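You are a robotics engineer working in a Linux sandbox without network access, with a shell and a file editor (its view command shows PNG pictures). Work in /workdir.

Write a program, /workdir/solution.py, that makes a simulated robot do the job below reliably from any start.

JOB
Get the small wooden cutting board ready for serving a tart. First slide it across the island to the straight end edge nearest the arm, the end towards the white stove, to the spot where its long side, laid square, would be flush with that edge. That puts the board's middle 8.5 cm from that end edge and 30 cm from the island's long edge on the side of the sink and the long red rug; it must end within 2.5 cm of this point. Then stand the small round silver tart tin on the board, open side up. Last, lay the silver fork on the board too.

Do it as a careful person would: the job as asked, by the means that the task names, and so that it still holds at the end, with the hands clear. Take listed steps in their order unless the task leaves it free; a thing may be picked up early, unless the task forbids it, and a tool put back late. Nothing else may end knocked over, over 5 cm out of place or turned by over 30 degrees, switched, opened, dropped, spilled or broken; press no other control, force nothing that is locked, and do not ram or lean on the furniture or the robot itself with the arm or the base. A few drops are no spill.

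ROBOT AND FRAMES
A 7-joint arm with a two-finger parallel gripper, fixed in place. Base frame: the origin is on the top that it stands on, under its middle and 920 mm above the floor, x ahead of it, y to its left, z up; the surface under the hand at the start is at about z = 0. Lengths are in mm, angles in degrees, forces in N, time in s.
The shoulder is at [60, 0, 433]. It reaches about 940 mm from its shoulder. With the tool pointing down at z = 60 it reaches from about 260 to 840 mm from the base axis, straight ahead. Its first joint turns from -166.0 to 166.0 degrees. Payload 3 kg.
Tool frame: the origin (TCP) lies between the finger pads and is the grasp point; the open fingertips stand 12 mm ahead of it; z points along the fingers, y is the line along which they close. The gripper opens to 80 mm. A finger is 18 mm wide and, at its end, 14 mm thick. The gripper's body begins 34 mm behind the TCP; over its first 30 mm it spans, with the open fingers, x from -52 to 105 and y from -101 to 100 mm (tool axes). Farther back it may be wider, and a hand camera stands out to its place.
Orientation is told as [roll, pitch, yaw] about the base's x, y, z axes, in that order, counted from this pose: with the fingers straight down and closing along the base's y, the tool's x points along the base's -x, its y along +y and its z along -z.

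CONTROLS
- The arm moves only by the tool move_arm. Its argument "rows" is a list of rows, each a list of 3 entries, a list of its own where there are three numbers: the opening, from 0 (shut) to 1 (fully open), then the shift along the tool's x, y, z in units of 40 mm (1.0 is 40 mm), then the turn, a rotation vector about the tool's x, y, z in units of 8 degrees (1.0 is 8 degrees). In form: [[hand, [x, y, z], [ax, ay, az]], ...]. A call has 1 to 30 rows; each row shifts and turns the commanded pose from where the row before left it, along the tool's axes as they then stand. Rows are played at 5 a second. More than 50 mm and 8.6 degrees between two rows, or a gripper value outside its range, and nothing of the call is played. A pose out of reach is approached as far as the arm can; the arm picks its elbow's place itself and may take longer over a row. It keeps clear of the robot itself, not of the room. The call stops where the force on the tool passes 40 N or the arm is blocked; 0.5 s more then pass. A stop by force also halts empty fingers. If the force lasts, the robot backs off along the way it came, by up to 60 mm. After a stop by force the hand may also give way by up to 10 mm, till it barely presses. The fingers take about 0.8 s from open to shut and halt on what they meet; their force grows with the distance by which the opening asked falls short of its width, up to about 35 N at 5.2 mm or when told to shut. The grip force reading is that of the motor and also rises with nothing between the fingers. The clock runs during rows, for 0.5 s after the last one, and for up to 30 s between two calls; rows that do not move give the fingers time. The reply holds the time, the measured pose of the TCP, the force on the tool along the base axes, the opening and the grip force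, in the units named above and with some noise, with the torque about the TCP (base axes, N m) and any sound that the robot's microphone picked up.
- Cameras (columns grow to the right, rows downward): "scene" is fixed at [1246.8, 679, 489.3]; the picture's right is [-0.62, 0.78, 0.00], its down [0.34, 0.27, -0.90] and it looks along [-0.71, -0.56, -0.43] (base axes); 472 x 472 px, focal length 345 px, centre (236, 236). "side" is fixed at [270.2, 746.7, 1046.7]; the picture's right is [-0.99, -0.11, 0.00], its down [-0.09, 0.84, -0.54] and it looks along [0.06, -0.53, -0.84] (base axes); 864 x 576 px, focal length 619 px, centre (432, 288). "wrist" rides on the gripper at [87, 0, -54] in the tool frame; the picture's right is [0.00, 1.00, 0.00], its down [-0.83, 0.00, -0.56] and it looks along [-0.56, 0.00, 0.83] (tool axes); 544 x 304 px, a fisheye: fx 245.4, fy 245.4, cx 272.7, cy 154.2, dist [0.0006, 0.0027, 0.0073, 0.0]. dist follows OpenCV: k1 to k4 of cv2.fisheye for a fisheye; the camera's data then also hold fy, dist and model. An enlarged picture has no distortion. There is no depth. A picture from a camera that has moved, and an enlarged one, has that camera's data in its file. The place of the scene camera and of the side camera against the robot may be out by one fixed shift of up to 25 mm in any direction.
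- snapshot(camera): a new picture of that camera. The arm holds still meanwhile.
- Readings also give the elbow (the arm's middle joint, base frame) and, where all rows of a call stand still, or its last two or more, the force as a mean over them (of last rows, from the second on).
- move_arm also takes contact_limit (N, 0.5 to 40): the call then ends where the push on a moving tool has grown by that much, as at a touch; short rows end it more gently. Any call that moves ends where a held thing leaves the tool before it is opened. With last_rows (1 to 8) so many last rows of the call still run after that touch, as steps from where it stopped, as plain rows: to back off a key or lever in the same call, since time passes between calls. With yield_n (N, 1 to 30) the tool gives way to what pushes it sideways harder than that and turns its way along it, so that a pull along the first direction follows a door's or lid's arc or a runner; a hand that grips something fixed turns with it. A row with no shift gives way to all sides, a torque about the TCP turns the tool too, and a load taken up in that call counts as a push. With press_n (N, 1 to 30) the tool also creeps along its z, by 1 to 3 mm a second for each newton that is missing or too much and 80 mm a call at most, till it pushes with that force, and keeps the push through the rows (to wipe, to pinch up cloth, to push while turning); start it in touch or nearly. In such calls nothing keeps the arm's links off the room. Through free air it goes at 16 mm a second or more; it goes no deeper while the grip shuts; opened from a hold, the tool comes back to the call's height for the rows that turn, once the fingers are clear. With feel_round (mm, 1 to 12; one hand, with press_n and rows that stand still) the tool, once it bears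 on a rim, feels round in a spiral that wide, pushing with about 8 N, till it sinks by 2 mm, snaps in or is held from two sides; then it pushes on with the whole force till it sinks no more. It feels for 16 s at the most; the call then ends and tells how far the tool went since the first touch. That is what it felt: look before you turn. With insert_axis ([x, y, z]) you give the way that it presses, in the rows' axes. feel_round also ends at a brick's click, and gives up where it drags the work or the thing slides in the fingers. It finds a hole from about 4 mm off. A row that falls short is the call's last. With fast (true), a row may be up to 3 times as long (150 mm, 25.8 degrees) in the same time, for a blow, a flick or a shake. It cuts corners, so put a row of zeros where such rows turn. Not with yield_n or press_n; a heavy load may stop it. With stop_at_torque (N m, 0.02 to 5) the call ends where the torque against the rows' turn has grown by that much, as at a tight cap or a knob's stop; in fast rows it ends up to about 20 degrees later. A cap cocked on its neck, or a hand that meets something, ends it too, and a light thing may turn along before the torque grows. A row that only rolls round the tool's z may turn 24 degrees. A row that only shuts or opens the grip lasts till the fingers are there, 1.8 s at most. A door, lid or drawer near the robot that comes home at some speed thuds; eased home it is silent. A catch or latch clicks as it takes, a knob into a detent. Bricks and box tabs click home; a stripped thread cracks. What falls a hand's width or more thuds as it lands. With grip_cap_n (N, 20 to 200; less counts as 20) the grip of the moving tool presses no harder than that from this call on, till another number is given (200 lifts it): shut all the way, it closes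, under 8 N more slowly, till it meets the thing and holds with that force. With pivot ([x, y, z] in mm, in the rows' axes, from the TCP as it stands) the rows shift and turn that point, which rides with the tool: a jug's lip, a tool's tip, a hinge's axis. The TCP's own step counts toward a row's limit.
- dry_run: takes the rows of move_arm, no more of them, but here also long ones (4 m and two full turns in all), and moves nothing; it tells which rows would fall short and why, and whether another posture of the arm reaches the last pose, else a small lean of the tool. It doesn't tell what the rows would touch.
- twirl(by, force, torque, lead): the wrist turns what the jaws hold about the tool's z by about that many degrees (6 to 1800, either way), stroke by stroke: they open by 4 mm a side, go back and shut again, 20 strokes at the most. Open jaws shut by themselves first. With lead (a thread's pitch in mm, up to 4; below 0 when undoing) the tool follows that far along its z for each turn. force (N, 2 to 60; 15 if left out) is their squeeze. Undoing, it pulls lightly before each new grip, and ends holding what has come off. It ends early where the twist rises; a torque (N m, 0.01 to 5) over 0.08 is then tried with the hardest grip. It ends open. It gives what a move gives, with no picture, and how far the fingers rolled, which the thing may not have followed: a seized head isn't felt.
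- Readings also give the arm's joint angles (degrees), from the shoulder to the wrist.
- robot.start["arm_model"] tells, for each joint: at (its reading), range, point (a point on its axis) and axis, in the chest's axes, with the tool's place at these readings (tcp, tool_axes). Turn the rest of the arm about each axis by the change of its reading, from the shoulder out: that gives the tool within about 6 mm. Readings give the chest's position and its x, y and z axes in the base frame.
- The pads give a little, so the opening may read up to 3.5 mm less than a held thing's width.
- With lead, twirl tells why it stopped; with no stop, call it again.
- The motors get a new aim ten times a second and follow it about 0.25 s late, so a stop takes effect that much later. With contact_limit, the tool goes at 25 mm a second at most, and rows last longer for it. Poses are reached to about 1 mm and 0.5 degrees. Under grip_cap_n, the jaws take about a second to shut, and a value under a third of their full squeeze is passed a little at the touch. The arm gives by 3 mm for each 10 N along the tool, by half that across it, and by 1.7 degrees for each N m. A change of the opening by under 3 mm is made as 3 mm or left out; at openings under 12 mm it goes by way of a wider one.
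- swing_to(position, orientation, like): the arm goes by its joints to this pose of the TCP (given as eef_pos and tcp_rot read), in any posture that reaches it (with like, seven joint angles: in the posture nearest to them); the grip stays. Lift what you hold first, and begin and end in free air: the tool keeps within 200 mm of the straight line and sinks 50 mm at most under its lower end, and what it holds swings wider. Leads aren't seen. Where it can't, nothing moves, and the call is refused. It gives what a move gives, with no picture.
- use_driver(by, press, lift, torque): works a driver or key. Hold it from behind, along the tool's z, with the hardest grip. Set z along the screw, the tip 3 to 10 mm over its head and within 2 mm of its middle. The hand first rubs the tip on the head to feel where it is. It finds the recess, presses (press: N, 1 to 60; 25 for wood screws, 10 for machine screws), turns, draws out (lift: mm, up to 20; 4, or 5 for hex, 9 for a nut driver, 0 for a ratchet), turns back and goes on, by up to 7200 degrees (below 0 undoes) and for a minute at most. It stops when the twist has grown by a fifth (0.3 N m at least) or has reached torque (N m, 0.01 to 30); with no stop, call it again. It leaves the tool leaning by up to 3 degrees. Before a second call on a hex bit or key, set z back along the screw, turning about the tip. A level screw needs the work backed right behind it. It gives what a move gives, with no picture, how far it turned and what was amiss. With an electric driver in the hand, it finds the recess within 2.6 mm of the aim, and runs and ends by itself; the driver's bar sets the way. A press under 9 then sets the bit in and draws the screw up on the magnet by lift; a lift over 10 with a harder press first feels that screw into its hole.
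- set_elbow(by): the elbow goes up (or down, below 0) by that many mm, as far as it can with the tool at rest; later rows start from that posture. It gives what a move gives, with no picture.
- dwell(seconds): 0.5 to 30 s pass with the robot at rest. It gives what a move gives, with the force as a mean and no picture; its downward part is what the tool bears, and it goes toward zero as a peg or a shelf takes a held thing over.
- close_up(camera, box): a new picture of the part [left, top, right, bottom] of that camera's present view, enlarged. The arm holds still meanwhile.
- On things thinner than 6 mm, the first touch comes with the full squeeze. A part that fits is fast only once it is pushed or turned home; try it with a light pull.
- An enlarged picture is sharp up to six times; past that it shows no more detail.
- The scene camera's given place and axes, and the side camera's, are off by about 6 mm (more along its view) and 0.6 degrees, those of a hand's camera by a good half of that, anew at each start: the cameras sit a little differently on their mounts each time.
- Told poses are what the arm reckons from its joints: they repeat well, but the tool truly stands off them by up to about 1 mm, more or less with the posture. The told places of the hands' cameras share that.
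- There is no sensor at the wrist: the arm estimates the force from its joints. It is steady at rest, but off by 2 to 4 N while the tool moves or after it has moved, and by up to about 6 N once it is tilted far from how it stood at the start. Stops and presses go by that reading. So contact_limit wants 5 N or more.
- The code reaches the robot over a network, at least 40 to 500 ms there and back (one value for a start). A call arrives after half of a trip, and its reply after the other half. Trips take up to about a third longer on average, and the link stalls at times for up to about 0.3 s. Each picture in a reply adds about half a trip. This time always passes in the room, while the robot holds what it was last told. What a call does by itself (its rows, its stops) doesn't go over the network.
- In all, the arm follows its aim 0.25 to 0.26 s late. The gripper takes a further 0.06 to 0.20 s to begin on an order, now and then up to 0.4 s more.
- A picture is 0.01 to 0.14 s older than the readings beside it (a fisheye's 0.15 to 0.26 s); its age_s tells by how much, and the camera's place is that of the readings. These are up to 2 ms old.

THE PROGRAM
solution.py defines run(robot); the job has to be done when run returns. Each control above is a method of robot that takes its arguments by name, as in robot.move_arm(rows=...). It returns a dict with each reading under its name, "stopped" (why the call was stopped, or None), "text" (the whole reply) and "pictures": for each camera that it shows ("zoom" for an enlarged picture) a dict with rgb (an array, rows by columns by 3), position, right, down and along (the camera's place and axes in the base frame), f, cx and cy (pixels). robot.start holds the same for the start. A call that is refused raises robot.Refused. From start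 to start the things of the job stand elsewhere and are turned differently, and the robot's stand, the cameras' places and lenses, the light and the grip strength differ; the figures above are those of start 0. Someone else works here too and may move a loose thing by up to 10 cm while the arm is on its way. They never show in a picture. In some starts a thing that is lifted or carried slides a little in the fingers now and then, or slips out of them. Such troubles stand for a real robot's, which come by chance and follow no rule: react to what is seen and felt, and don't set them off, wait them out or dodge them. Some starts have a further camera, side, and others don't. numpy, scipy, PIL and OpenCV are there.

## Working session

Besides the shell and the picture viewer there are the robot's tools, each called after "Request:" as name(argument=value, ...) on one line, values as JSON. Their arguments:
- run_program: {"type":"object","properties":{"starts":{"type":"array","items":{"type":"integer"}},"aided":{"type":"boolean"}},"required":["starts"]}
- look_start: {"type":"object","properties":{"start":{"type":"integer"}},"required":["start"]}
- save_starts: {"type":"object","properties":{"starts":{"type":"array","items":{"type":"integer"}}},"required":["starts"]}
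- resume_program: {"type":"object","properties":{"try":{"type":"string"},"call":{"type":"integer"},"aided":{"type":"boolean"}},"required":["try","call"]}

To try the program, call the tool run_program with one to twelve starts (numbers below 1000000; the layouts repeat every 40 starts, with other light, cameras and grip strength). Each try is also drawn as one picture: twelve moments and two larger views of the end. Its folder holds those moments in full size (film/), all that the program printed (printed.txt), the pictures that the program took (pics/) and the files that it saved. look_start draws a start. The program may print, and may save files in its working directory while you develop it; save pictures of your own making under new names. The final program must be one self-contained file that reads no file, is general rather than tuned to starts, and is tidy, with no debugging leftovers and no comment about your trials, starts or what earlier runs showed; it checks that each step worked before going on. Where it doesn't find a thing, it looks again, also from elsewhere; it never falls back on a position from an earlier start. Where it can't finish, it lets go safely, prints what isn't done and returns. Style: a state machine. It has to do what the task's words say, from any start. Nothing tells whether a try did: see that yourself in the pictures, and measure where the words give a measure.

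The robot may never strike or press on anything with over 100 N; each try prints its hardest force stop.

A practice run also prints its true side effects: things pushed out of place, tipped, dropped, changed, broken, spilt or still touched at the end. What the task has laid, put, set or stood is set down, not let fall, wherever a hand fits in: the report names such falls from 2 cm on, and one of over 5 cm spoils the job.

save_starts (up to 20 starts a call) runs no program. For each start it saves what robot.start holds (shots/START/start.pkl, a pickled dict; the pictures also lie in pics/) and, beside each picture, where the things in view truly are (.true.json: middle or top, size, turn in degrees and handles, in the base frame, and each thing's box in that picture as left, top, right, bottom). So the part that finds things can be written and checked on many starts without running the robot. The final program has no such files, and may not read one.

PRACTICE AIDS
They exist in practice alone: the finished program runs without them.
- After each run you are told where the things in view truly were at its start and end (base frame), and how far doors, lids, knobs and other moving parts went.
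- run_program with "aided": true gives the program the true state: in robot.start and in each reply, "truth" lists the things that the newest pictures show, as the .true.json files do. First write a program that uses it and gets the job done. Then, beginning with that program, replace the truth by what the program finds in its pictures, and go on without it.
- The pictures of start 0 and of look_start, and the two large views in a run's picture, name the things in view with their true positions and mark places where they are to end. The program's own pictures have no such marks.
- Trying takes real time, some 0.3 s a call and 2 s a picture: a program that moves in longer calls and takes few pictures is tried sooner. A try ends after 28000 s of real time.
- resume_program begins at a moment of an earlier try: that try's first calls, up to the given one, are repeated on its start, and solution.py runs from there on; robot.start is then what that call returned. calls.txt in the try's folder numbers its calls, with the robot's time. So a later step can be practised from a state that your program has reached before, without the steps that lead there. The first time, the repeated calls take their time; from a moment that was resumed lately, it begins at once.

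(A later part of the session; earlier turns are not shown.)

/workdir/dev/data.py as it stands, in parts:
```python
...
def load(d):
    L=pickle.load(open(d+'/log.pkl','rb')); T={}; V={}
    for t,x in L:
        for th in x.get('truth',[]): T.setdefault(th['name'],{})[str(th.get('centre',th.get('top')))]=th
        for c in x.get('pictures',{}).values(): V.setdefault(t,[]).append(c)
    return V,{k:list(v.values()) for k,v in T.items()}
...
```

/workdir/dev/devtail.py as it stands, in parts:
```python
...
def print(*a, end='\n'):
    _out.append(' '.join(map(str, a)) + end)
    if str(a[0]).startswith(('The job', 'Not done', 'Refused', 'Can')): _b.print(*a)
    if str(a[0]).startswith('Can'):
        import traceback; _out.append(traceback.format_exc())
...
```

```bash
cd /workdir && cat src/e_arm.py src/f_things.py
```

```text
# ---------------------------------------------------------------------------- the arm

@dataclass
class Pose:
    """The tool's point, and its axes as columns."""
    point: np.ndarray
    axes: np.ndarray

    def raised(self, by):
        return Pose(self.point + by * UP, self.axes)

    def at_least(self, height):
        return self.raised(max(height - self.point[2], 0))

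    def backed(self, by):
        return Pose(self.point - by * self.axes[:, 2], self.axes)

    def at(self, place):
        """This pose, given in a thing's own frame, for the thing lying at that place."""
        return Pose(place.to_base(*self.point), place.axes @ self.axes)

    def to_base(self, points):
        return self.point + points @ self.axes.T

    def resembles(self, other):
        return level_distance(self.point, other.point) < 15 and np.trace(self.axes.T @ other.axes) > 2.85

    def azimuth(self):
        return bearing(self.point - SHOULDER)

    def attitude(self):
        """As seen from the shoulder: the tool's lean (two parts of a rotation vector) and its twist."""
        local = turn("z", -self.azimuth()) @ self.axes @ TOOL_DOWN
        _, _, sine, cosine = Rotation.from_matrix(local).as_quat()
        twist = wrap(2 * np.degrees(np.arctan2(sine, cosine)) - TWIST_MIDDLE) + TWIST_MIDDLE
        lean = Rotation.from_matrix(local @ turn("z", -twist)).as_rotvec(degrees=True)
        return np.array([lean[0], lean[1], twist])

    def strain(self):
        """0 where the arm is at ease, rising towards the limits of its reach and its twist."""
        z = self.axes[:, 2]
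        to_shoulder = SHOULDER - self.point + WRIST_BEHIND * z
        along = to_shoulder @ z
        stretch = np.hypot(along, np.linalg.norm(to_shoulder - along * z) - WRIST_ASIDE)
        twist = abs(self.attitude()[2] - TWIST_MIDDLE)
        return (max(stretch - EASY_STRETCH, 0) / 4) ** 2 + (max(twist - EASY_TWIST, 0) / 4) ** 2


def camera_pose(camera, azimuth, lean):
    """The pose that has the camera at that point, facing that way, the tool leaning out by `lean`."""
    axes = turn("z", azimuth) @ turn("y", -lean) @ TOOL_DOWN
    return Pose(camera - axes @ CAMERA_IN_TOOL, axes)


def viewpoint(target, height, swing=0.0):
    """A pose in reach from which the camera looks steeply down on the target, past the fingers."""
    azimuth = bearing(target - SHOULDER) + swing
    spot = target - 0.3 * height * heading(azimuth)
    for radius in np.arange(max(level_distance(spot, SHOULDER), NEAREST_CAMERA), 0, -10):
        camera = around_shoulder(radius, bearing(spot - SHOULDER), height)
        tilt = np.degrees(np.arctan2((target - camera) @ heading(azimuth), height))
        pose = camera_pose(camera, azimuth, tilt - CLEAR_SIGHT)
        if pose.strain() < 1:
            break
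    return pose


def arc(start, end):
    """Poses from one to another, round the shoulder, turning evenly and never through the wrist's stop."""
    first, last = (np.array([level_distance(pose.point, SHOULDER), pose.azimuth(), pose.point[2], *pose.attitude()])
                   for pose in (start, end))
    swing = abs(last[1] - first[1]) + abs(last[5] - first[5])
    way = []
    for radius, azimuth, z, roll, pitch, twist in np.linspace(first, last, 2 + int(swing / 24))[1:]:
        axes = turn("z", azimuth) @ leaning(roll, pitch) @ turn("z", twist) @ TOOL_DOWN
        way.append(Pose(around_shoulder(radius, azimuth, z), axes))
    return way


def swivel(start, point, twist):
    """Poses on a straight line to a point that add this twist about the vertical, so that a load stays level."""
    return [Pose(spot, turn("z", bearing(spot - SHOULDER) - start.azimuth() + part) @ start.axes)
            for spot, part in zip(np.linspace(start.point, point, 4)[1:], np.linspace(0, twist, 4)[1:])]


def finger_points(opening):
    return np.array([(x, side * (opening / 2 + y), z) for side in (-1, 1) for x in (-9, 9)
                     for y, z in ((0, FINGERTIP), (14, FINGERTIP), (26, -20))])


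def hand_points(opening):
    """Points on the underside of the fingers and, with some room to spare, of the hand and its camera."""
    body = product((-20, 0, 20), range(-100, 101, 10), [-30])
    back = product([-52], range(-40, 41, 20), [-42])
    camera = product((90, 105), (-22, 0, 22), [-36])
    return np.vstack([finger_points(opening), [*body, *back, *camera]])


def tip_height(axes, opening):
    """How high the tool's point is when a fingertip of the hand, turned like this, meets the top."""
    return float(np.max(-finger_points(opening) @ axes[2]))


class Arm:
    """The robot's controls in terms of poses and views."""

    def __init__(self, robot):
        self.robot, self.reading = robot, robot.start
        self.opening = FULL_OPENING
        self.mount = np.zeros(6)

    @property
    def pose(self):
        return Pose(np.array(self.reading["eef_pos"], float), turn("xyz", self.reading["tcp_rot"]) @ TOOL_DOWN)

    @property
    def gap(self):
        return self.reading["finger_gap"]

    def row(self, shift=np.zeros(3), rotation=np.zeros(3)):
        return [self.opening / FULL_OPENING, (shift / 40).tolist(), (rotation / 8).tolist()]

    def rows(self, way, step, spin):
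        rows, pose = [], self.pose
        for target in way:
            shift = target.point - pose.point
            rotation = Rotation.from_matrix(pose.axes.T @ target.axes).as_rotvec(degrees=True)
            count = 1 + int(max(np.linalg.norm(shift) / step, np.linalg.norm(rotation) / spin))
            for i in range(count):
                axes = pose.axes @ Rotation.from_rotvec(rotation * i / count, degrees=True).as_matrix()
                rows.append(self.row(shift @ axes / count, rotation / count))
            pose = target
        return rows

    def play(self, rows, **options):
        """Play rows, in as many calls as they need; False if a call was stopped."""
        for first in range(0, len(rows), 30):
            self.reading = self.robot.move_arm(rows=rows[first:first + 30], **options)
            if self.reading["stopped"]:
                return False
        return True

    def stay(self, count, **options):
        """Rows that don't move: they give the fingers time, and bring a new reading."""
        self.play([self.row()] * count, **options)

    def can_follow(self, way):
        rows = self.rows(way, np.inf, np.inf)
        return "every row is in reach" in self.robot.dry_run(rows=rows[:30])["text"]

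    def follow(self, way, step=45, **options):
        return self.play(self.rows(way, step, 8), **options)

    def route(self, pose):
        """The way of the empty hand to a pose: over the things on the island, and down along the fingers."""
        over = pose.backed(max(TRAVEL_HEIGHT - pose.point[2], 0))
        clear = self.pose.at_least(TRAVEL_HEIGHT)
        return [clear, *arc(clear, over), pose]

    def move(self, way, step=45):
        """Go this way through free air and come to rest; False if the hand didn't arrive."""
        for rest in (way, way[-1:]):
            if not self.play(self.rows(rest, step, 8) + [self.row()] * 2):
                return False
            miss = np.linalg.norm(self.pose.point - way[-1].point)
            if miss < 2 or miss > 40:
                break
        return miss < 5

    def right_elbow(self):
        """If the elbow has wandered to one side, bring it back over the arm, with the tool where it is."""
        joints = self.reading["joint angles"]
        if abs(joints[2]) > EASY_SWIVEL:
            like = [self.pose.azimuth(), joints[1] * np.cos(np.radians(joints[2])), 0, joints[3], 0, *joints[5:]]
            with suppress(self.robot.Refused):
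                self.reading = self.robot.swing_to(position=self.reading["eef_pos"],
                                                   orientation=self.reading["tcp_rot"], like=like)

    def feel(self, pose, beyond=0.0):
        """Creep to a pose, and on downwards, till the hand meets something or loses what it holds.
        Returns its height over the pose then."""
        for _ in range(4):
            before = self.pose.point
            arrived = self.follow([pose.raised(-beyond)], step=2.5, contact_limit=TOUCH_FORCE)
            height = self.pose.point[2] - pose.point[2]
            if arrived or abs(height) < 2 or np.linalg.norm(self.pose.point - before) < 2 or self.gap < SHUT_GAP:
                break
        return height

    def grip(self, opening):
        if opening != self.opening:
            self.opening = opening
            self.stay(3)

    def view(self, reply, name):
        return View(reply["pictures"][name], self.pose.point, self.pose.axes, self.gap, self.mount)

    def snap(self):
        return self.view(self.robot.snapshot(camera="wrist"), "wrist")

    def look(self, pose):
        self.opening = FULL_OPENING
        self.move(self.route(pose))
        self.right_elbow()
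        return self.snap()

    def zoom(self, view, point, radius):
        """An enlarged picture of what lies round a point in the present view."""
        centre = np.array(view.pixels(point))
        half = view.picture["f"] * radius / np.linalg.norm(view.rays(point))
        size = np.array(view.picture["rgb"].shape[1::-1])
        low, high = np.clip(centre - half, 0, size - 40), np.clip(centre + half, 40, size)
        return self.view(self.robot.close_up(camera="wrist", box=[int(n) for n in (*low, *high)]), "zoom")


# ---------------------------------------------------------------------------- the things

@dataclass
class Grip:
    """A way to take a thing, as poses in the thing's own frame."""
    take: Pose      # as the jaws close
    hold: Pose      # with the thing level, once the jaws have lined it up with themselves
    cost: float
    balanced: bool = True


@dataclass(eq=False)
class Thing:
    """A thing to be put on the board: how to know it, how to take it and where it may go."""
    step: str
    outline: Outline
    detail: Outline         # tells it from things of like outline
    least_scores: tuple     # of the outline and of the detail, in a close look
    radius: float           # of the patch that shows it whole
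    height: float
    lift: float             # how high it is carried over the island
    opening: float
    held_gaps: tuple        # the least and the greatest gap of the jaws with it between them
    taken_at_top: bool      # whether the fingertips go right down to the top it lies on
    grips: list
    spots: list             # (x, y, yaw, cost) on the board


def tin_grips(opening):
    """Pinches of the sloping wall, one finger inside and one outside, best with the hand along the slope."""
    def pinch(side, roll, flip, pitch):
        axes = turn("x", -roll) @ turn("z", flip) @ turn("y", pitch) @ TOOL_DOWN
        height = max(TIN_HEIGHT - 2, tip_height(axes, opening) + 1.5)
        return Pose(np.array([0, TIN_RIM - 3, height]), axes).at(Place(np.zeros(3), side))

    return [Grip(pinch(side, roll, flip, pitch), pinch(side, 24, flip, pitch), (22 - roll) / 3 + (pitch / 10) ** 2)
            for side, roll, flip, pitch in product(range(0, 360, 10), (22, 12, 0), (0, 180), range(-30, 31, 10))]


def fork_grips(opening):
    """Grips across the handle, best square to it, upright and near the fork's balance."""
    def across(along, yaw, pitch):
        axes = turn("z", yaw) @ turn("y", pitch) @ TOOL_DOWN
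        return Pose(np.array([along, 0, tip_height(axes, opening)]), axes)

    return [Grip(across(along, flip + skew, pitch), across(along, flip, pitch),
                 ((along + 15) / 10) ** 2 + (skew / 6) ** 2 + (pitch / 10) ** 2, balanced=along > -30)
            for along, flip, skew, pitch
            in product((-40, -15, 10), (0, 180), (-15, 0, 15), range(-30, 31, 5))]


TART_TIN = Thing(
    step="stand the tart tin on the board", outline=TIN, detail=TIN_INSIDE, least_scores=(0.45, 0.4),
    radius=70, height=TIN_HEIGHT, lift=48,
    opening=26, held_gaps=(SHUT_GAP, 8), taken_at_top=False, grips=tin_grips(26),
    spots=[(x, y, yaw, (x + 45) / 45 + (18 - y) / 6) for x, y, yaw in product((-45, 45), (18, -18), range(0, 360, 15))])
SILVER_FORK = Thing(
    step="lay the fork on the board", outline=FORK, detail=FORK_TINES, least_scores=(0.3, 0.25),
    radius=115, height=FLAT_HEIGHT, lift=54,
    opening=34, held_gaps=(3, 17), taken_at_top=True, grips=fork_grips(34),
    spots=[(x, y, yaw, abs(x) / 10 + abs(y + 52) / 15) for x, y, yaw
           in product((-15, 0, 15), (-62, -52, 52, 62), (0, 180))])
THINGS = TART_TIN, SILVER_FORK
```

```bash
cd /workdir && cat src/g_job.py
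```

```text
# ---------------------------------------------------------------------------- the job

class State(Enum):
    SURVEY = auto()
    FIND_BOARD = auto()
    SLIDE_BOARD = auto()
    FIND_THING = auto()
    PICK_UP = auto()
    DRAW_NEARER = auto()
    CARRY = auto()
    SET_DOWN = auto()
    GIVE_UP = auto()
    END = auto()


MOST_VISITS = {State.SURVEY: 5, State.FIND_BOARD: 50, State.SLIDE_BOARD: 14, State.FIND_THING: 90,
               State.PICK_UP: 32, State.DRAW_NEARER: 4, State.CARRY: 32, State.SET_DOWN: 16, State.GIVE_UP: 3}
BOARD_STEP = "slide the board to the end edge"


class Job:
    """The state machine. Each state is a method that returns the next state."""

    def __init__(self, robot):
        self.robot, self.arm = robot, Arm(robot)
        self.visits = Counter()
        self.goal = self.heights = None
        self.board = self.board_view = None
        self.board_done = False
        self.thing = THINGS[0]      # the thing in turn; None once all are on the board
        self.places = {}            # where each thing was last seen or let go
        self.grip = self.destination = None
        self.failed_takes = []
        self.doubted = []           # places at which a last look missed what it expected

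    def run(self):
        state = State.SURVEY
        while state is not State.END:
            self.visits[state] += 1
            if self.visits[state] > MOST_VISITS[state]:
                state = State.END if state is State.GIVE_UP else State.GIVE_UP
                continue
            try:
                state = getattr(self, state.name.lower())()
            except self.robot.Refused as refusal:
                print("Refused:", refusal)
                state = State.CARRY if self.holding() and state is not State.GIVE_UP else state
            except Exception as error:
                print("Can't go on:", repr(error))
                state = State.GIVE_UP
        print("Not done: " + "; ".join(self.steps_left()) + "." if self.steps_left() else "The job is done.")

    def steps_left(self):
        if not self.board_done:
            return [BOARD_STEP] + [thing.step for thing in THINGS]
        return [thing.step for thing in THINGS[THINGS.index(self.thing):]] if self.thing else []

    # ---- states

    def survey(self):
        """Look over the island from on high, for the goal and for the board."""
        arm = self.arm
        arm.move([arm.pose.at_least(300)])
        azimuths = range(-50, 71, 40) if self.visits[State.SURVEY] % 2 else range(-70, 91, 32)
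        views = [arm.look(camera_pose(around_shoulder(340, azimuth, 480), azimuth, -16)) for azimuth in azimuths]
        if self.goal is None:
            calibrate(views, arm.mount)
            guess = guess_goal(views)
            if guess is None:
                return State.SURVEY
            views += [arm.look(viewpoint(guess.to_base(x, 0), 390)) for x in (50, -130)]
            calibrate(views, arm.mount)
            self.goal = measure_goal(views[-2:], guess)
            if self.goal is None:
                return State.SURVEY
            island = Place(self.goal.to_base(100, -150), self.goal.yaw)
            self.heights = Heights(self.goal, least_wood=0.6 * woodiness(views, island, 350, 200))
        self.heights.update(views)
        board = self.board_in(views, self.goal.to_base(250, -280), 650, least=0.35)
        if board is None:
            return State.SURVEY
        self.note_board(board)
        return State.FIND_BOARD

    def find_board(self):
        """Look at the board from close by. It is checked anew after every step, and the things after it."""
        self.board_done, self.thing = False, THINGS[0]
        for swing in SWINGS:
            self.board_view = self.look(viewpoint(self.board.point, 380, swing))
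            board = self.board_in([self.board_view], self.board.point, 260)
            if board:
                break
        else:
            return State.SURVEY
        moved = level_distance(board.point, self.board.point)
        self.note_board(board)
        if moved > 60:
            return State.FIND_BOARD
        exacting = not self.visits[State.PICK_UP] and self.visits[State.SLIDE_BOARD] < 5
        self.board_done = level_distance(board.point, self.goal.point) < (10 if exacting else GOAL_TOLERANCE - 9)
        return State.FIND_THING if self.board_done else State.SLIDE_BOARD

    def slide_board(self):
        """Press two spread fingertips on the board, see that it still lies as it did, and draw it to the goal."""
        arm, heights = self.arm, self.known_heights()
        hand, options = hand_points(FULL_OPENING), []
        for x, y, yaw in product((0, -30, 30, -60, 60), (-25, 0, 25, 45), (90, 60, 120)):
            start = Pose(np.array([x, y, BOARD_TOP + FINGERTIP]), turn("z", yaw) @ TOOL_DOWN)
            # The fingers end behind the goal, so that no board under them can be drawn off the edge.
            end = Pose(start.point - [0, y + 25, 0], start.axes).at(self.goal)
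            start = start.at(self.board)
            cramped = max(400 - level_distance(start.point, SHOULDER), 0) / 15
            cost = (abs(x) + y + abs(yaw - 90)) / 40 + cramped + start.strain() + end.strain()
            options.append((cost + heights.overlap(start.to_base(hand)), (start, end)))
        stroke = self.choose(options, lambda stroke: [*arm.route(stroke[0]), stroke[1]])
        if stroke is None:
            return State.FIND_BOARD
        start, end = stroke
        landed = arm.move(arm.route(start.backed(HOVER))) and abs(arm.feel(start, beyond=8)) < 5
        if landed and self.go_on(same_grain(self.board_view, arm.snap(), self.board), self.board):
            arm.stay(3, press_n=SLIDE_FORCE)
            arm.follow([Pose(at_height(end.point, arm.pose.point[2]), end.axes)], step=15, press_n=SLIDE_FORCE)
            self.note_board(Place(self.board.point + at_height(arm.pose.point - start.point, 0), self.goal.yaw))
        arm.move([arm.pose.raised(50)])
        return State.FIND_BOARD

    def find_thing(self):
        """Find the thing in turn: pass on to the next if it is on the board, or else have it picked up."""
        thing = self.thing
        place = next(filter(None, (self.examine(thing, *guess) for guess in self.guesses(thing))), None)
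        if place is None:
            return State.GIVE_UP
        self.places[thing] = place
        if not (place.board_high() and on_board(self.board, thing.outline.at(place), -5).all()):
            return State.PICK_UP
        self.thing = next(iter(THINGS[THINGS.index(thing) + 1:]), None)
        return State.FIND_THING if self.thing else State.END

    def pick_up(self):
        """Choose a grip clear of the neighbours, see from just above that the thing is still there, and take it."""
        arm, thing, place = self.arm, self.thing, self.places[self.thing]
        heights, hand, options = self.known_heights(without=thing), hand_points(thing.opening), []
        failed = self.failed_near(place.point)
        lifted = Place(at_height(place.point, thing.lift), place.yaw)
        for grip in thing.grips:
            take = grip.take.at(place)
            cost = grip.cost + take.strain() + grip.hold.at(lifted).strain() + abs(take.attitude()[2]) / 90
            cost += 8 * sum(take.resembles(other) for other in failed) + heights.overlap(take.to_base(hand))
            options.append((cost, grip))
        grip = self.choose(options, lambda grip: [*arm.route(grip.take.at(place)), grip.hold.at(lifted)])
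        far_out = thing is SILVER_FORK and level_distance(place.point, SHOULDER) > 760 and not place.point[2]
        if far_out and not (grip and grip.balanced) and self.visits[State.DRAW_NEARER] < MOST_VISITS[State.DRAW_NEARER]:
            return State.DRAW_NEARER
        arm.opening = thing.opening
        if grip is None or not arm.move(arm.route(grip.take.at(place).backed(HOVER))):
            return State.FIND_THING
        if not self.go_on(self.still_there(thing, place), place):
            return State.FIND_THING
        self.grip, self.places[thing], take = grip, place.upright(), grip.take.at(place)
        if arm.feel(take, beyond=8 * thing.taken_at_top) < 3.5 + 3 * len(failed):
            arm.grip(0)
        if not self.holding():
            self.failed_takes.append(take)
            self.let_go()
            return State.FIND_THING
        self.heights = self.heights.marked(thing.outline, place, 0, 28)
        return State.CARRY

    def draw_nearer(self):
        """The fork lies too far out for a grip at its balance: press the shut fingers on it and draw it over bare top."""
        arm, place = self.arm, self.places[SILVER_FORK]
        heights, options = self.known_heights(without=SILVER_FORK), []
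        for along, aside, distance in product((-60, -88, -20, 20, 55), range(-75, 76, 15), (50, 80)):
            spot = place.to_base(along, 0, FORK.height)
            axes = turn("z", bearing(spot - SHOULDER) + 180) @ turn("y", 35) @ TOOL_DOWN
            start = Pose(spot, axes).raised(tip_height(axes, 0))
            shift = -distance * heading(start.azimuth() + aside)
            moving = np.vstack([FORK.at(place), start.to_base(hand_points(0))])
            clutter = heights.overlap(np.linspace(moving, moving + shift, 4).reshape(-1, 3))
            if clutter < 25:
                gain = distance * np.cos(np.radians(aside))
                options.append((clutter + start.strain() - gain / 10, (start, Pose(start.point + shift, axes))))
        stroke = self.choose(options, lambda stroke: [*arm.route(stroke[0]), stroke[1]])
        if stroke is None:
            return State.FIND_THING
        start, end = stroke
        arm.opening = 0
        if arm.move(arm.route(start.backed(HOVER))) and abs(height := arm.feel(start, beyond=8)) < 5:
            arm.follow([pose.raised(height - PRESS_DEPTH) for pose in stroke], step=10)
            self.places[SILVER_FORK] = Place(place.point + end.point - start.point, place.yaw)
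        arm.move([arm.pose.raised(50)])
        return State.FIND_THING

    def carry(self):
        """Carry the thing to a free spot over the board."""
        arm, thing, hold = self.arm, self.thing, self.grip.hold
        heights, hand, options = self.known_heights(without=thing), hand_points(thing.opening), []
        via = heights.barest_way(arm.pose.point, self.board.point, thing.radius)
        for x, y, yaw, cost in thing.spots:
            place = Place(self.board.to_base(x, y, BOARD_TOP), self.board.yaw + yaw)
            pose = hold.at(place)
            cost += sum(step.strain() for step in self.carry_way(via, place))
            cost += abs(pose.attitude()[2] - arm.pose.attitude()[2]) / 60
            options.append((cost + heights.overlap(np.vstack([pose.to_base(hand), thing.outline.at(place)])), place))
        self.destination = self.choose(options, lambda place: [*self.carry_way(via, place), hold.at(place)])
        arrived = self.destination and arm.move(self.carry_way(via, self.destination), step=25)
        if not self.holding():
            return self.lose_hold()
        return State.SET_DOWN if arrived else State.CARRY

    def set_down(self):
        """Lower the thing till it bears, and let go. If the board has been moved, put the thing back first."""
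        arm = self.arm
        if not self.go_on(same_grain(self.board_view, arm.snap(), self.board), self.board):
            self.destination = self.places[self.thing]
            via = self.heights.barest_way(arm.pose.point, self.destination.point, self.thing.radius)
            arm.move(self.carry_way(via, self.destination), step=25)
        arm.stay(1)
        if not self.holding():
            return self.lose_hold()
        arm.feel(self.grip.hold.at(self.destination), beyond=BOARD_TOP + 8)
        self.places[self.thing] = self.destination
        self.let_go()
        return State.FIND_BOARD

    def give_up(self):
        """Set down whatever is held, and draw the hand clear."""
        arm = self.arm
        if self.holding():
            arm.feel(Pose(at_height(arm.pose.point, 0), arm.pose.axes))
            self.let_go()
        arm.move([arm.pose.at_least(TRAVEL_HEIGHT)])
        return State.END

    # ---- looking

    def look(self, pose):
        view = self.arm.look(pose)
        self.heights.update([view])
        return view

    def board_in(self, views, point, reach, least=0.5):
        """The board within reach of a point: its outline with wood inside. Its yaw is the one nearer the goal's."""
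        matcher = Matcher(BOARD, views, Place(at_height(point, 0), self.goal.yaw), reach, min(reach, 420), 2.5)
        for place in matcher.search(4, lambda points: on_island(self.goal, points)):
            if place.score > least and woodiness(views, place, 110, 65) > self.heights.least_wood:
                return replace(place, yaw=self.goal.yaw + wrap(place.yaw - self.goal.yaw, 180))
        return None

    def likely_places(self, outline, views, point, reach, cell):
        """The best fits of an outline, on the island's top and on the board, the best first."""
        def allowed(points):
            return on_island(self.goal, points) & (on_board(self.board, points) == bool(level))

        places = []
        for level in (0.0, BOARD_TOP):
            area = Place(at_height(point, level), self.goal.yaw)
            places += Matcher(outline, views, area, reach, min(reach, 420), cell).search(4, allowed)
        return sorted((place for place in places if place.score > 0.32), key=lambda place: -place.score)[:3]

    def guesses(self, thing):
        """Where to look for a thing, and from which side: first where it was, then where new sweeps suggest."""
        if thing in self.places:
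            point = self.places[thing].point
            yield point, SWINGS[len(self.failed_near(point)) % len(SWINGS)]
        for radius, swing in zip((590, 460, 640), SWINGS):
            views = [self.arm.look(camera_pose(around_shoulder(radius, azimuth, 420), azimuth, -10))
                     for azimuth in self.goal.yaw + np.array([95, 70, 50, 30, 10])]
            self.heights.update(views)
            found = {other: self.likely_places(other.outline, views, self.goal.to_base(290, -280), 680, 2.5)
                     for other in THINGS if other is thing or other not in self.places}
            self.places.update({other: places[0] for other, places in found.items() if places and other is not thing})
            for place in found[thing]:
                yield place.point, swing
            if thing in self.places:
                yield self.places[thing].point, swing or 20

    def examine(self, thing, point, swing):
        """The thing's place, if a close look shows it near that point, its detail too.
        Metal may mirror the colour of wood, so a second search goes by its edges more than by its colour."""
        view = self.look(viewpoint(point, 280, swing))
        for outline in (thing.outline, replace(thing.outline, tone=tint, tone_share=0.3)):
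            for place in self.likely_places(outline, [view], point, 210, 1.5):
                zoom = self.arm.zoom(view, place.point, thing.radius)
                outer = Matcher(outline, [zoom], place, thing.radius, thing.radius, 1.0)
                inner = Matcher(thing.detail, [zoom], place, thing.radius, thing.radius, 0.6)
                place = outer.refine(place)
                if thing is TART_TIN:
                    place = find_lean(outer, inner, place)
                detail = inner.refine(place)
                agreed = level_distance(detail.point, place.point) < 9
                if agreed and np.greater((place.score, detail.score), thing.least_scores).all():
                    return place
        return None

    def still_there(self, thing, place):
        """Whether the hand, from where it is, sees the thing's outline at that place."""
        seen = Matcher(thing.outline, [self.arm.snap()], place, thing.radius, thing.radius, 1.2).refine(place)
        return seen.score > 0.3 and level_distance(seen.point, place.point) < 10

    # ---- judging and planning

    def go_on(self, as_expected, place):
        """Whether to go on after a last look. A place that was doubted, and then found again, is trusted."""
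        if as_expected or any(level_distance(other.point, place.point) < 4 for other in self.doubted):
            return True
        self.doubted.append(place)
        return False

    def failed_near(self, point):
        return [take for take in self.failed_takes if level_distance(take.point, point) < 60]

    def note_board(self, board):
        """Take note of the board's new place; what lies on it has gone along."""
        for thing, place in self.places.items():
            if place.board_high():
                self.places[thing] = Place(board.to_base(*self.board.from_base(place.point)),
                                           place.yaw + board.yaw - self.board.yaw)
        self.board = board

    def holding(self):
        least, most = self.thing.held_gaps
        return self.arm.opening == 0 and least < self.arm.gap < most

    def known_heights(self, without=None):
        """The map, with the board and the things of the job at their known heights."""
        heights = self.heights.marked(BOARD, self.board, 0, 28)
        for thing, place in self.places.items():
            heights = heights.marked(thing.outline, place, 0, 28)
        heights = heights.marked(BOARD, self.board, BOARD_TOP)
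        for thing, place in self.places.items():
            if thing is not without:
                heights = heights.marked(thing.outline, place, place.point[2] + thing.height, 8)
        return heights

    def choose(self, options, way_for):
        """Of (cost, option) pairs, the cheapest option whose way the arm can follow."""
        cheapest = sorted(options, key=lambda pair: pair[0])[:25]
        return next((option for _, option in cheapest if self.arm.can_follow(way_for(option))), None)

    def carry_way(self, via, place):
        """A low way by two points to just over a place, so that a thing that slips falls only a little."""
        hold, start = self.grip.hold, self.arm.pose
        height = hold.point[2] + self.thing.lift
        if start.point[2] < height - 10:
            start = hold.at(self.places[self.thing])
        start, end = (Pose(at_height(pose.point, height), pose.axes) for pose in (start, hold.at(place)))
        way = [start, *swivel(start, at_height(via[0], height), 0)]
        return [*way, *swivel(way[-1], at_height(via[1], height), end.attitude()[2] - start.attitude()[2]), end]

    # ---- letting go

    def let_go(self):
        """Open just enough to free the thing, and draw back along the fingers."""
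        self.arm.grip(self.thing.opening - 4)
        self.arm.move([self.arm.pose.backed(50)], step=20)

    def lose_hold(self):
        """The thing has slipped out: it is to be looked for under the hand."""
        self.places[self.thing] = Place(at_height(self.arm.pose.point, 0))
        self.let_go()
        return State.FIND_BOARD


def run(robot):
    Job(robot).run()
```

```bash
cd /workdir && cat dev/cal224.py dev/replay.py dev/devtail.py dev/summ.py; ls runs | tail -20; ls runs/036_start224 runs/036_start224/pics | head -80; nproc
```

```text
import sys; sys.path.insert(0,'/workdir/dev'); sys.path.insert(0,'/workdir')
from replay import *
from dataclasses import replace
def views_of(d,mount):
    L=pickle.load(open(d+'/log.pkl','rb'))[0]; V=[]; last=L[0][2]
    for n,k,x in L:
        if 'eef_pos' in x: last=x
        if n=='snapshot': V.append(F.View(x['pictures']['wrist'],np.array(last['eef_pos']),F.turn('xyz',last['tcp_rot'])@F.TOOL_DOWN,last['finger_gap'],mount))
    return V
if __name__=='__main__':
    mount=np.zeros(6); V=views_of('runs/036_start224',mount); B=F.Place(np.array([156,573,0.]),-45)
    def rep(t):
        o=[]
        for v in V[6:9]:
            p=F.Matcher(F.BOARD,[v],B,260,260,2.5).refine(B); o.append((round(p.score,2),(p.point-B.point)[:2].round().tolist()))
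        print(t,mount.round(2),o)
    rep('none')
    print({k:v for k,v in V[0].picture.items() if k in('f','cx','cy','fy','dist')})
    grid=F.Grid(F.Place(np.array([350.,0,0])),650,900,2.0)
    F.calibrate(V[:4],mount); rep('4'); F.calibrate(V[:6],mount); rep('6')
    print([None if (c:=F.common_points(a,b,grid)) is None else len(c[2]) for a,b in zip(V[:9],V[1:9])])
    F.calibrate(V[:6],mount); rep('6 again'); F.calibrate(V[:9],mount); rep('9'); F.calibrate(V[:9],mount); rep('9 again'); F.calibrate(V[:15],mount); rep('15')
    for dz in (-20,-10,0,10,20,30):
        print(dz,[round(F.Matcher(replace(F.BOARD,height=21+dz),[v],B,260,260,2.5).search(1)[0].score,2) for v in V[6:9]])
import pickle,sys,numpy as np,cv2,json,glob
sys.path.insert(0,'/workdir'); import final as F
class Done(BaseException): pass
class Fake:
    class Refused(Exception): pass
    def __init__(s,d): s.L=pickle.load(open(d+'/log.pkl','rb'))[0]; s.start=s.L[0][2]; s.i=0
    def __getattr__(s,n):
        def call(**k):
            s.i+=1
            if s.i>=len(s.L) or s.L[s.i][0]!=n: print('diverged',s.i,n); raise Done
            return s.L[s.i][2]
        return call
if __name__=='__main__':
    ims=[]
    for d in sys.argv[1:]:
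        r=Fake(d); j=F.Job(r)
        def stop(): raise Done
        j.bring_nearer=stop
        try: j.run()
        except Done: pass
        h=j.known_heights(without=j.thing); im=cv2.cvtColor(np.clip(h.map*7,0,255).astype(np.uint8),cv2.COLOR_GRAY2BGR)
        for c,rw in zip(*h.grid.cells(j.thing.outline.at(j.places[j.thing]))): cv2.circle(im,(int(c),int(rw)),1,(0,0,255),-1)
        c,rw=h.grid.cells(F.at_height(F.SHOULDER,0)); cv2.circle(im,(int(c),int(rw)),4,(0,255,0),-1)
        ims.append(im[::-1])
    cv2.imwrite('dev/map_nearer.png',np.vstack(ims))


# ======================= development only =======================
import pickle as _pk, time as _time
import builtins as _b
_out = []
def print(*a, end='\n'):
    _out.append(' '.join(map(str, a)) + end)
    if str(a[0]).startswith(('The job', 'Not done', 'Refused', 'Can')): _b.print(*a)
    if str(a[0]).startswith('Can'):
        import traceback; _out.append(traceback.format_exc())
class _Log:
    def __init__(s, robot): s._r = robot; s.start = robot.start; s.Refused = robot.Refused; s.log = [('start', {}, {k: v for k, v in robot.start.items() if k != 'pictures'})]; s.truth = {}; s.note(robot.start); s.t = 0; s.n = 0
    def note(s, x):
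        for t in x.get('truth', []) or []: s.truth[t['name']] = t
    def __getattr__(s, name):
        def call(**k):
            x = getattr(s._r, name)(**k); s.note(x); s.t = x.get('t', s.t); s.n += 1
            s.log.append((name, k, x))
            if name == 'swing_to': print('      swing ->', np.round(x['joint angles']).tolist(), 'miss', (np.array(x['eef_pos']) - k['position']).round(1), 't', x['t'], x['stopped'])
            if name == 'dry_run':
                if 'every row is in reach' not in x['text']: print('      dry:', x['text'][:230].replace('\n', ' '))
            elif x.get('stopped') or 'short' in x['text'] or 'sound' in x['text'] or 'heard' in x['text']:
                if not ('contact_limit' in k and 'as much as was asked' in str(x.get('stopped'))): print('      #%d %s stopped: %s | z %.1f F %s gap %s %s' % (s.n, name, str(x.get('stopped'))[:110], x['eef_pos'][2], x['wrist_force'], x['finger_gap'], [l for l in x['text'].split('\n') if 'short' in l or 'sound' in l or 'heard' in l]))
            return x
        return call
_NAMES = {id(BOARD): 'bread board', id(TIN): 'tart tin', id(FORK): 'silver fork'}
def _err(job, outline, p):
    if p is None: return 'None'
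    t = job.robot.truth.get(_NAMES[id(outline)]); g = job.goal.from_base(p.point).round().astype(int).tolist()
    s = '%s s%.2f at %s yaw %.0f' % (_NAMES[id(outline)], p.score, g, wrap(p.yaw - job.goal.yaw))
    if any(p.lean): s += ' LEAN %.0f' % np.hypot(*p.lean)
    if t: s += ' ERR %.1f / %.1f (tilt %s)' % (level_distance(p.point, t['centre']), wrap(p.yaw - t['yaw'], outline.period) if outline.period else 0, t.get('tilt'))
    return s
def _wrap(cls, name, after):
    f = getattr(cls, name)
    def g(self, *a, **k):
        r = f(self, *a, **k); after(self, r, *a, **k); return r
    setattr(cls, name, g)
def _state(name):
    f = getattr(Job, name)
    def g(self):
        print('%s #%d t=%.0f' % (name.upper(), self.robot.n, self.robot.t)); r = f(self)
        if name == 'survey' and self.goal is not None:
            I = self.robot.truth.get('island end'); print('   mount', self.arm.mount.round(1), 'wood %.2f' % self.heights.least_wood, 'goal', self.goal.point.round(), round(self.goal.yaw, 1), end=' ')
            print('ERR', Place(Place(np.array(I['top']), I['yaw']).to_base(-280.7, 393.9), I['yaw']).from_base(self.goal.point).round(1) if I else '')
        return r
    setattr(Job, name, g)
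for _s in State:
    if _s is not State.END: _state(_s.name.lower())
_wrap(Job, 'board_in', lambda j, r, *a, **k: print('   board_in', _err(j, BOARD, r)))
_wrap(Job, 'examine', lambda j, r, th, *a: print('   examine', _err(j, th.outline, r), a[1]))
_wrap(Job, 'go_on', lambda j, r, ok, p: ok or print('   NOT AS EXPECTED; go on', r))
_wrap(Heights, 'barest_way', lambda h, r, *a: print('   via', [h.goal.from_base(p)[:2].round().tolist() for p in r]))
def _ch(j, r, options, way_for):
    if r is None: print('   choose None'); return
    if isinstance(r, tuple) and r[0].point[2] < 28: print('   choose nearer', sorted(round(c) for c, _ in options)[:8], len(options), j.places[SILVER_FORK].from_base(r[0].point).round(), (r[1].point - r[0].point).round()); return
    c = [c for c, o in options if o is r][0]; p = r.take.at(j.places[j.thing]) if isinstance(r, Grip) else r[0] if isinstance(r, tuple) else j.grip.hold.at(r)
    print('   choose cost %.1f (best %.1f)' % (c, min(c for c, _ in options)), 'att', p.attitude().round(), 'strain %.1f' % p.strain(), 'gripcost %.1f' % r.cost if isinstance(r, Grip) else j.board.from_base((r[0] if isinstance(r, tuple) else r).point).round())
_wrap(Job, 'choose', _ch)
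_wrap(Arm, 'feel', lambda a, r, *x, **k: print('   feel %.1f' % r, 'q', np.round(a.reading['joint angles']).astype(int).tolist()))
_wrap(Arm, 'grip', lambda a, r, o: print('   grip', o, 'gap', a.gap, 'force', a.reading['gripper_force']))
_wrap(Arm, 'move', lambda a, r, way, **k: r or print('   MOVE FAILED', a.pose.point.round(), way[-1].point.round(), a.reading['joint angles']))
def run(robot):
    log = _Log(robot); job = Job(log)
    try: job.run()
    except Exception:
        import traceback; print(traceback.format_exc()); _b.print('CRASH')
    finally:
        print('end t=%.0f calls %d' % (log.t, log.n))
        open('dev.txt', 'w').write(''.join(_out))
        _pk.dump((log.log, job.arm.mount, job.goal and (job.goal.point, job.goal.yaw)), open('log.pkl', 'wb'))
import sys,glob,re,collections
for d in sorted(glob.glob('/workdir/runs/%s_*'%sys.argv[1]),key=lambda s:int(s.split('start')[1])):
    try: t=open(d+'/dev.txt').read()
    except: print(d,'no dev.txt'); continue
    c=collections.Counter(re.findall(r'^([A-Z_]+) #',t,re.M))
    f=lambda p:[float(x) for x in re.findall(p,t)]
    print(d.split('/')[-1],' '.join('%s%d'%(k[:2]+k.split('_')[-1][0].lower(),v) for k,v in c.items()),'| slips',t.count('held thing left'),'veto',t.count('NOT AS'),'none',len(re.findall(r'(examine|board_in|choose) None',t)),'dry',t.count('dry:'),'movefail',t.count('MOVE FAILED')-t.count('held thing left'),'otherstops',len([l for l in t.split('\n') if 'stopped:' in l and 'held thing' not in l]),
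      '| maxcost',max(f(r'choose cost (\S+)') or [0]),'maxerr',max(f(r'ERR ([\d.]+) /') or [0]),'minscore',[min(f(n+r' s([\d.]+)') or [0]) for n in ('board','tin','fork')],*re.findall(r'ERR (\[.*\])',t)[:1],t.strip().split('\n')[-2][:40],t.strip().split('\n')[-1])
034_start210
034_start211
034_start212
034_start213
034_start214
034_start230
034_start70
035_start230
036_start215
036_start216
036_start217
036_start218
036_start219
036_start220
036_start221
036_start222
036_start223
036_start224
036_start225
036_start226
runs/036_start224:
calls.txt
dev.txt
film
film.png
log.pkl
pics
printed.txt
solution.py

runs/036_start224/pics:
000_scene.json
000_scene.png
000_side.json
000_side.png
000_wrist.json
000_wrist.png
005_wrist.json
005_wrist.png
007_wrist.json
007_wrist.png
010_wrist.json
010_wrist.png
014_wrist.json
014_wrist.png
016_wrist.json
016_wrist.png
019_wrist.json
019_wrist.png
022_wrist.json
022_wrist.png
024_wrist.json
024_wrist.png
027_wrist.json
027_wrist.png
035_wrist.json
035_wrist.png
037_wrist.json
037_wrist.png
040_wrist.json
040_wrist.png
042_wrist.json
042_wrist.png
046_wrist.json
046_wrist.png
049_wrist.json
049_wrist.png
051_wrist.json
051_wrist.png
054_wrist.json
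054_wrist.png
056_wrist.json
056_wrist.png
064_wrist.json
064_wrist.png
067_wrist.json
067_wrist.png
070_wrist.json
070_wrist.png
075_wrist.json
075_wrist.png
077_wrist.json
077_wrist.png
080_wrist.json
080_wrist.png
082_wrist.json
082_wrist.png
090_wrist.json
090_wrist.png
093_wrist.json
093_wrist.png
095_wrist.json
095_wrist.png
097_wrist.json
097_wrist.png
101_wrist.json
101_wrist.png
103_wrist.json
103_wrist.png
106_wrist.json
2
```

```bash
cd /workdir && head -40 runs/036_start224/dev.txt; cat runs/036_start224/pics/005_wrist.json; echo; for r in 036_start223 036_start222 036_start221; do cat runs/$r/pics/005_wrist.json | tr -d '\n ' ; echo; done; time python dev/cal224.py
```

```text
SURVEY #0 t=0
      swing -> [-34.0, -13.0, -15.0, 134.0, -3.0, 74.0, 3.0] miss [-0.3  0.3 -0.5] t 6.8 None
      swing -> [62.0, -13.0, 7.0, 135.0, 1.0, 74.0, -1.0] miss [-0.3  0.  -0.3] t 19.1 None
   board_in bread board s0.41 at [-125, -67, 0] yaw 0 ERR 8.5 / 0.6 (tilt 0)
   mount [ 2.3 -4.5 -0.8  0.2  0.4 -0.2] wood 0.26 goal [290. 526.   0.] -44.4 ERR [ 4.4 -7.5  0. ]
FIND_BOARD #15 t=26
   board_in None
   board_in None
   board_in None
SURVEY #21 t=40
      swing -> [-62.0, -13.0, -8.0, 134.0, -2.0, 74.0, 2.0] miss [ 0.5 -0.2 -0.4] t 54.8 None
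      swing -> [49.0, -13.0, 9.0, 134.0, 2.0, 74.0, -1.0] miss [-0.2  0.2 -0.3] t 69.2 None
   board_in bread board s0.53 at [-127, -73, 0] yaw 0 ERR 12.7 / 0.6 (tilt 0)
   mount [ 2.3 -4.5 -0.8  0.2  0.4 -0.2] wood 0.26 goal [290. 526.   0.] -44.4 ERR [ 4.4 -7.5  0. ]
FIND_BOARD #38 t=72
   board_in None
   board_in None
   board_in None
SURVEY #44 t=84
      swing -> [-47.0, -13.0, -3.0, 134.0, -1.0, 74.0, 0.0] miss [-0.4 -0.1  0. ] t 97.6 None
      swing -> [58.0, -13.0, 11.0, 134.0, 2.0, 74.0, -2.0] miss [-0.4 -0.2 -0.6] t 111.4 None
   board_in bread board s0.52 at [-125, -72, 0] yaw 0 ERR 13.2 / 0.6 (tilt 0)
   mount [ 2.3 -4.5 -0.8  0.2  0.4 -0.2] wood 0.26 goal [290. 526.   0.] -44.4 ERR [ 4.4 -7.5  0. ]
FIND_BOARD #58 t=111
   board_in None
   board_in None
   board_in None
SURVEY #64 t=123
      swing -> [-62.0, -13.0, -8.0, 135.0, -2.0, 74.0, 2.0] miss [-0.3 -0.2 -0.5] t 137.3 None
      swing -> [49.0, -13.0, 9.0, 134.0, 2.0, 74.0, -1.0] miss [-0.2 -0.1  0.1] t 151.7 None
   board_in bread board s0.53 at [-127, -73, 0] yaw 0 ERR 12.7 / 0.6 (tilt 0)
   mount [ 2.3 -4.5 -0.8  0.2  0.4 -0.2] wood 0.26 goal [290. 526.   0.] -44.4 ERR [ 4.4 -7.5  0. ]
FIND_BOARD #81 t=155
   board_in None
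   board_in None
   board_in None
SURVEY #87 t=166
      swing -> [-48.0, -13.0, -2.0, 134.0, -1.0, 74.0, 0.0] miss [-0.1  0.3 -0.1] t 179.6 None
      swing -> [59.0, -13.0, 11.0, 134.0, 2.0, 74.0, -2.0] miss [ 0.1 -0.5  0.4] t 192.2 None
   board_in bread board s0.53 at [-127, -73, 0] yaw 0 ERR 12.7 / 0.6 (tilt 0)
{"position": [278.5, -260.8, 479.0], "right": [0.7659, 0.6429, 0.0014], "down": [0.6107, -0.7284, 0.3104], "along": [0.2007, -0.2369, -0.9506], "f": 245.4, "cx": 272.7, "cy": 154.2, "fy": 245.4, "dist": [0.0006, 0.0027, 0.0073, 0.0], "model": "fisheye", "age_s": 0.228}



none [0. 0. 0. 0. 0. 0.] [(np.float64(0.43), [-2.0, 2.0]), (np.float64(0.42), [-2.0, 2.0]), (np.float64(0.45), [1.0, -3.0])]
{'f': 245.4, 'cx': 272.7, 'cy': 154.2, 'fy': 245.4, 'dist': array([0.0006, 0.0027, 0.0073, 0.    ])}
4 [ 0.32 -1.13 -4.17  0.1   0.3   0.11] [(np.float64(0.59), [-3.0, -4.0]), (np.float64(0.57), [-0.0, -4.0]), (np.float64(0.59), [-4.0, -0.0])]
6 [ 2.26 -4.49 -0.76  0.18  0.4  -0.2 ] [(np.float64(0.36), [-9.0, -2.0]), (np.float64(0.35), [-4.0, -4.0]), (np.float64(0.38), [-5.0, -5.0])]
[139, 179, 211, 144, 96, 106, 129, 91]
6 again [ 2.28 -4.49 -0.87  0.17  0.4  -0.21] [(np.float64(0.36), [-9.0, -2.0]), (np.float64(0.35), [-4.0, -4.0]), (np.float64(0.38), [-5.0, -5.0])]
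9 [-1.71 -4.46 -0.99  0.15  0.22  0.38] [(np.float64(0.37), [-4.0, -4.0]), (np.float64(0.36), [-0.0, -3.0]), (np.float64(0.4), [-2.0, -9.0])]
9 again [-1.71 -4.47 -1.02  0.15  0.22  0.38] [(np.float64(0.37), [-4.0, -4.0]), (np.float64(0.36), [-0.0, -3.0]), (np.float64(0.4), [-2.0, -9.0])]
15 [-1.55 -4.56 -1.15  0.13  0.2   0.4 ] [(np.float64(0.38), [-4.0, -3.0]), (np.float64(0.37), [-0.0, -3.0]), (np.float64(0.41), [-2.0, -9.0])]
-20 [np.float64(0.82), np.float64(0.81), np.float64(0.81)]
-10 [np.float64(0.8), np.float64(0.76), np.float64(0.78)]
0 [np.float64(0.39), np.float64(0.37), np.float64(0.42)]
10 [np.float64(0.44), np.float64(0.35), np.float64(0.4)]
20 [np.float64(0.37), np.float64(0.44), np.float64(0.41)]
30 [np.float64(0.4), np.float64(0.39), np.float64(0.51)]cat: runs/036_start223/pics/005_wrist.json: No such file or directory
cat: runs/036_start222/pics/005_wrist.json: No such file or directory
cat: runs/036_start221/pics/005_wrist.json: No such file or directory

real	0m26.909s
user	0m26.174s
sys	0m1.519s
```

View /workdir/runs/036_start224/pics/010_wrist.png

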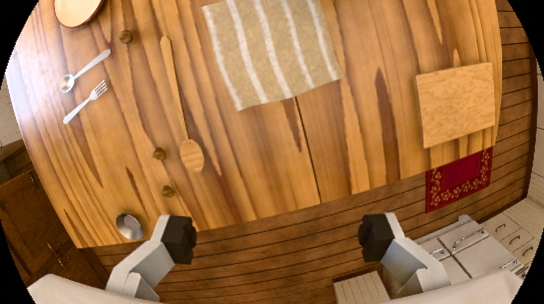

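```bash
cd /workdir && cat > dev/sizes.py <<'E'
import pickle,glob,sys,numpy as np
for d in sorted(glob.glob('runs/03[46]_*')+glob.glob('runs/02[0-9]_start24')):
    try: L=pickle.load(open(d+'/log.pkl','rb'))
    except Exception as e: continue
    T={}
    for n,k,x in L[0]:
        for t in x.get('truth',[]) or []: T.setdefault(t['name'],t)
    b=T.get('bread board'); p=[x['pictures']['wrist'] for n,k,x in L[0] if n=='snapshot'][0]
    print(d, b and (b['size'],b['centre']), T.get('tart tin',{}).get('size'),T.get('silver fork',{}).get('size'), T.get('island end',{}).get('top'), p['f'],p['fy'],p['cx'],p['cy'],p['dist'], L[1].round(1))
E
python dev/sizes.py; cat runs/036_start224/printed.txt | tail -5
```

```text
runs/034_start151 ([260.0, 170.0, 22.0], [49.0, 380.0, 11.0]) [84.0, 84.0, 24.0] [190.0, 24.0, 9.0] [354.0, 127.0, 0.0] 245.4 245.4 272.7 154.2 [0.0006 0.0027 0.0073 0.    ] [  4.   -0.5 -13.6  -0.1  -0.4  -0.1]
runs/034_start210 ([260.0, 170.0, 22.0], [376.0, 571.0, 11.0]) [84.0, 84.0, 24.0] [190.0, 24.0, 9.0] [354.0, 127.0, 0.0] 245.4 245.4 272.7 154.2 [0.0006 0.0027 0.0073 0.    ] [-2.1  1.4  2.   0.2  0.5  0. ]
runs/034_start211 ([260.0, 170.0, 22.0], [274.0, 609.0, 11.0]) [84.0, 84.0, 24.0] [190.0, 24.0, 9.0] [389.0, 92.0, 0.0] 245.4 245.4 272.7 154.2 [0.0006 0.0027 0.0073 0.    ] [ 7.4  0.5 -1.4 -0.   0.2  0.1]
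runs/034_start212 ([260.0, 170.0, 22.0], [291.0, 576.0, 11.0]) [84.0, 84.0, 24.0] [190.0, 24.0, 9.0] [354.0, 127.0, 0.0] 245.4 245.4 272.7 154.2 [0.0006 0.0027 0.0073 0.    ] [-0.8 -0.7 -1.3  0.1  0.2  0.1]
runs/034_start213 ([260.0, 170.0, 22.0], [114.0, 496.0, 11.0]) [84.0, 84.0, 24.0] [190.0, 24.0, 9.0] [318.0, 92.0, 0.0] 245.4 245.4 272.7 154.2 [0.0006 0.0027 0.0073 0.    ] [ 3.9  0.7  2.9  0.1 -0.3 -0.1]
runs/034_start214 ([260.0, 170.0, 22.0], [397.0, 318.0, 11.0]) [84.0, 84.0, 24.0] [190.0, 24.0, 9.0] [190.0, -110.0, 0.0] 245.4 245.4 272.7 154.2 [0.0006 0.0027 0.0073 0.    ] [ 1.1  1.1  1.  -0.3  0.1 -0.1]
runs/034_start230 ([260.0, 170.0, 22.0], [182.0, 390.0, 11.0]) [84.0, 84.0, 24.0] [190.0, 24.0, 9.0] [389.0, 92.0, 0.0] 245.4 245.4 272.7 154.2 [0.0006 0.0027 0.0073 0.    ] [ 1.  -0.8  2.7  0.1  0.  -0.2]
runs/034_start70 ([260.0, 170.0, 22.0], [182.0, 390.0, 11.0]) [84.0, 84.0, 24.0] [190.0, 24.0, 9.0] [389.0, 92.0, 0.0] 245.4 245.4 272.7 154.2 [0.0006 0.0027 0.0073 0.    ] [ 5.5  2.3 -1.4  0.3  0.2 -0.1]
runs/036_start215 ([260.0, 170.0, 22.0], [178.0, 501.0, 11.0]) [84.0, 84.0, 24.0] [190.0, 24.0, 9.0] [283.0, 127.0, 0.0] 245.4 245.4 272.7 154.2 [0.0006 0.0027 0.0073 0.    ] [ 2.   3.6 -4.2 -0.1  0.   0.1]
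runs/036_start216 ([260.0, 170.0, 22.0], [350.0, 177.0, 11.0]) [84.0, 84.0, 24.0] [190.0, 24.0, 9.0] [190.0, -210.0, 0.0] 245.4 245.4 272.7 154.2 [0.0006 0.0027 0.0073 0.    ] [ 0.8  1.5 -1.6 -0.1  0.  -0.1]
runs/036_start217 ([260.0, 170.0, 22.0], [186.0, 377.0, 11.0]) [84.0, 84.0, 24.0] [190.0, 24.0, 9.0] [318.0, 92.0, 0.0] 245.4 245.4 272.7 154.2 [0.0006 0.0027 0.0073 0.    ] [ 1.2  2.7  3.7 -0.2 -0.2 -0.3]
runs/036_start218 ([260.0, 170.0, 22.0], [240.0, 665.0, 11.0]) [84.0, 84.0, 24.0] [190.0, 24.0, 9.0] [354.0, 127.0, 0.0] 245.4 245.4 272.7 154.2 [0.0006 0.0027 0.0073 0.    ] [ 3.7  0.3 -3.6  0.5  0.3 -0.3]
runs/036_start219 ([260.0, 170.0, 22.0], [359.0, 465.0, 11.0]) [84.0, 84.0, 24.0] [190.0, 24.0, 9.0] [283.0, 57.0, 0.0] 245.4 245.4 272.7 154.2 [0.0006 0.0027 0.0073 0.    ] [ 1.2  0.1  2.5 -0.1 -0.   0. ]
runs/036_start220 ([260.0, 170.0, 22.0], [86.0, 483.0, 11.0]) [84.0, 84.0, 24.0] [190.0, 24.0, 9.0] [283.0, 57.0, 0.0] 245.4 245.4 272.7 154.2 [0.0006 0.0027 0.0073 0.    ] [ 5.2 -0.5  1.2 -0.2  0.2 -0.1]
runs/036_start221 ([260.0, 170.0, 22.0], [66.0, 318.0, 11.0]) [84.0, 84.0, 24.0] [190.0, 24.0, 9.0] [318.0, 163.0, 0.0] 245.4 245.4 272.7 154.2 [0.0006 0.0027 0.0073 0.    ] [ 4.5  1.9  3.6  0.   0.1 -0.1]
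runs/036_start222 ([260.0, 170.0, 22.0], [127.0, 424.0, 11.0]) [84.0, 84.0, 24.0] [190.0, 24.0, 9.0] [354.0, 127.0, 0.0] 245.4 245.4 272.7 154.2 [0.0006 0.0027 0.0073 0.    ] [1.5 3.1 1.5 0.1 0.2 0. ]
runs/036_start223 ([260.0, 170.0, 22.0], [203.0, 636.0, 11.0]) [84.0, 84.0, 24.0] [190.0, 24.0, 9.0] [283.0, 127.0, 0.0] 245.4 245.4 272.7 154.2 [0.0006 0.0027 0.0073 0.    ] [ 2.6 -0.   3.1  0.1 -0.3  0.1]
runs/036_start224 ([260.0, 170.0, 22.0], [156.0, 573.0, 11.0]) [84.0, 84.0, 24.0] [190.0, 24.0, 9.0] [212.0, 57.0, 0.0] 245.4 245.4 272.7 154.2 [0.0006 0.0027 0.0073 0.    ] [ 2.3 -4.5 -0.8  0.2  0.4 -0.2]
runs/036_start225 ([260.0, 170.0, 22.0], [145.0, 423.0, 11.0]) [84.0, 84.0, 24.0] [190.0, 24.0, 9.0] [318.0, 92.0, 0.0] 245.4 245.4 272.7 154.2 [0.0006 0.0027 0.0073 0.    ] [ 1.6  4.3 -1.6 -0.3  0.  -0.1]
runs/036_start226 ([260.0, 170.0, 22.0], [143.0, 559.0, 11.0]) [84.0, 84.0, 24.0] [190.0, 24.0, 9.0] [354.0, 127.0, 0.0] 245.4 245.4 272.7 154.2 [0.0006 0.0027 0.0073 0.    ] [-0.5  0.   1.5  0.2  0.   0.3]
Not done: slide the board to the end edge; stand the tart tin on the board; lay the fork on the board.
```

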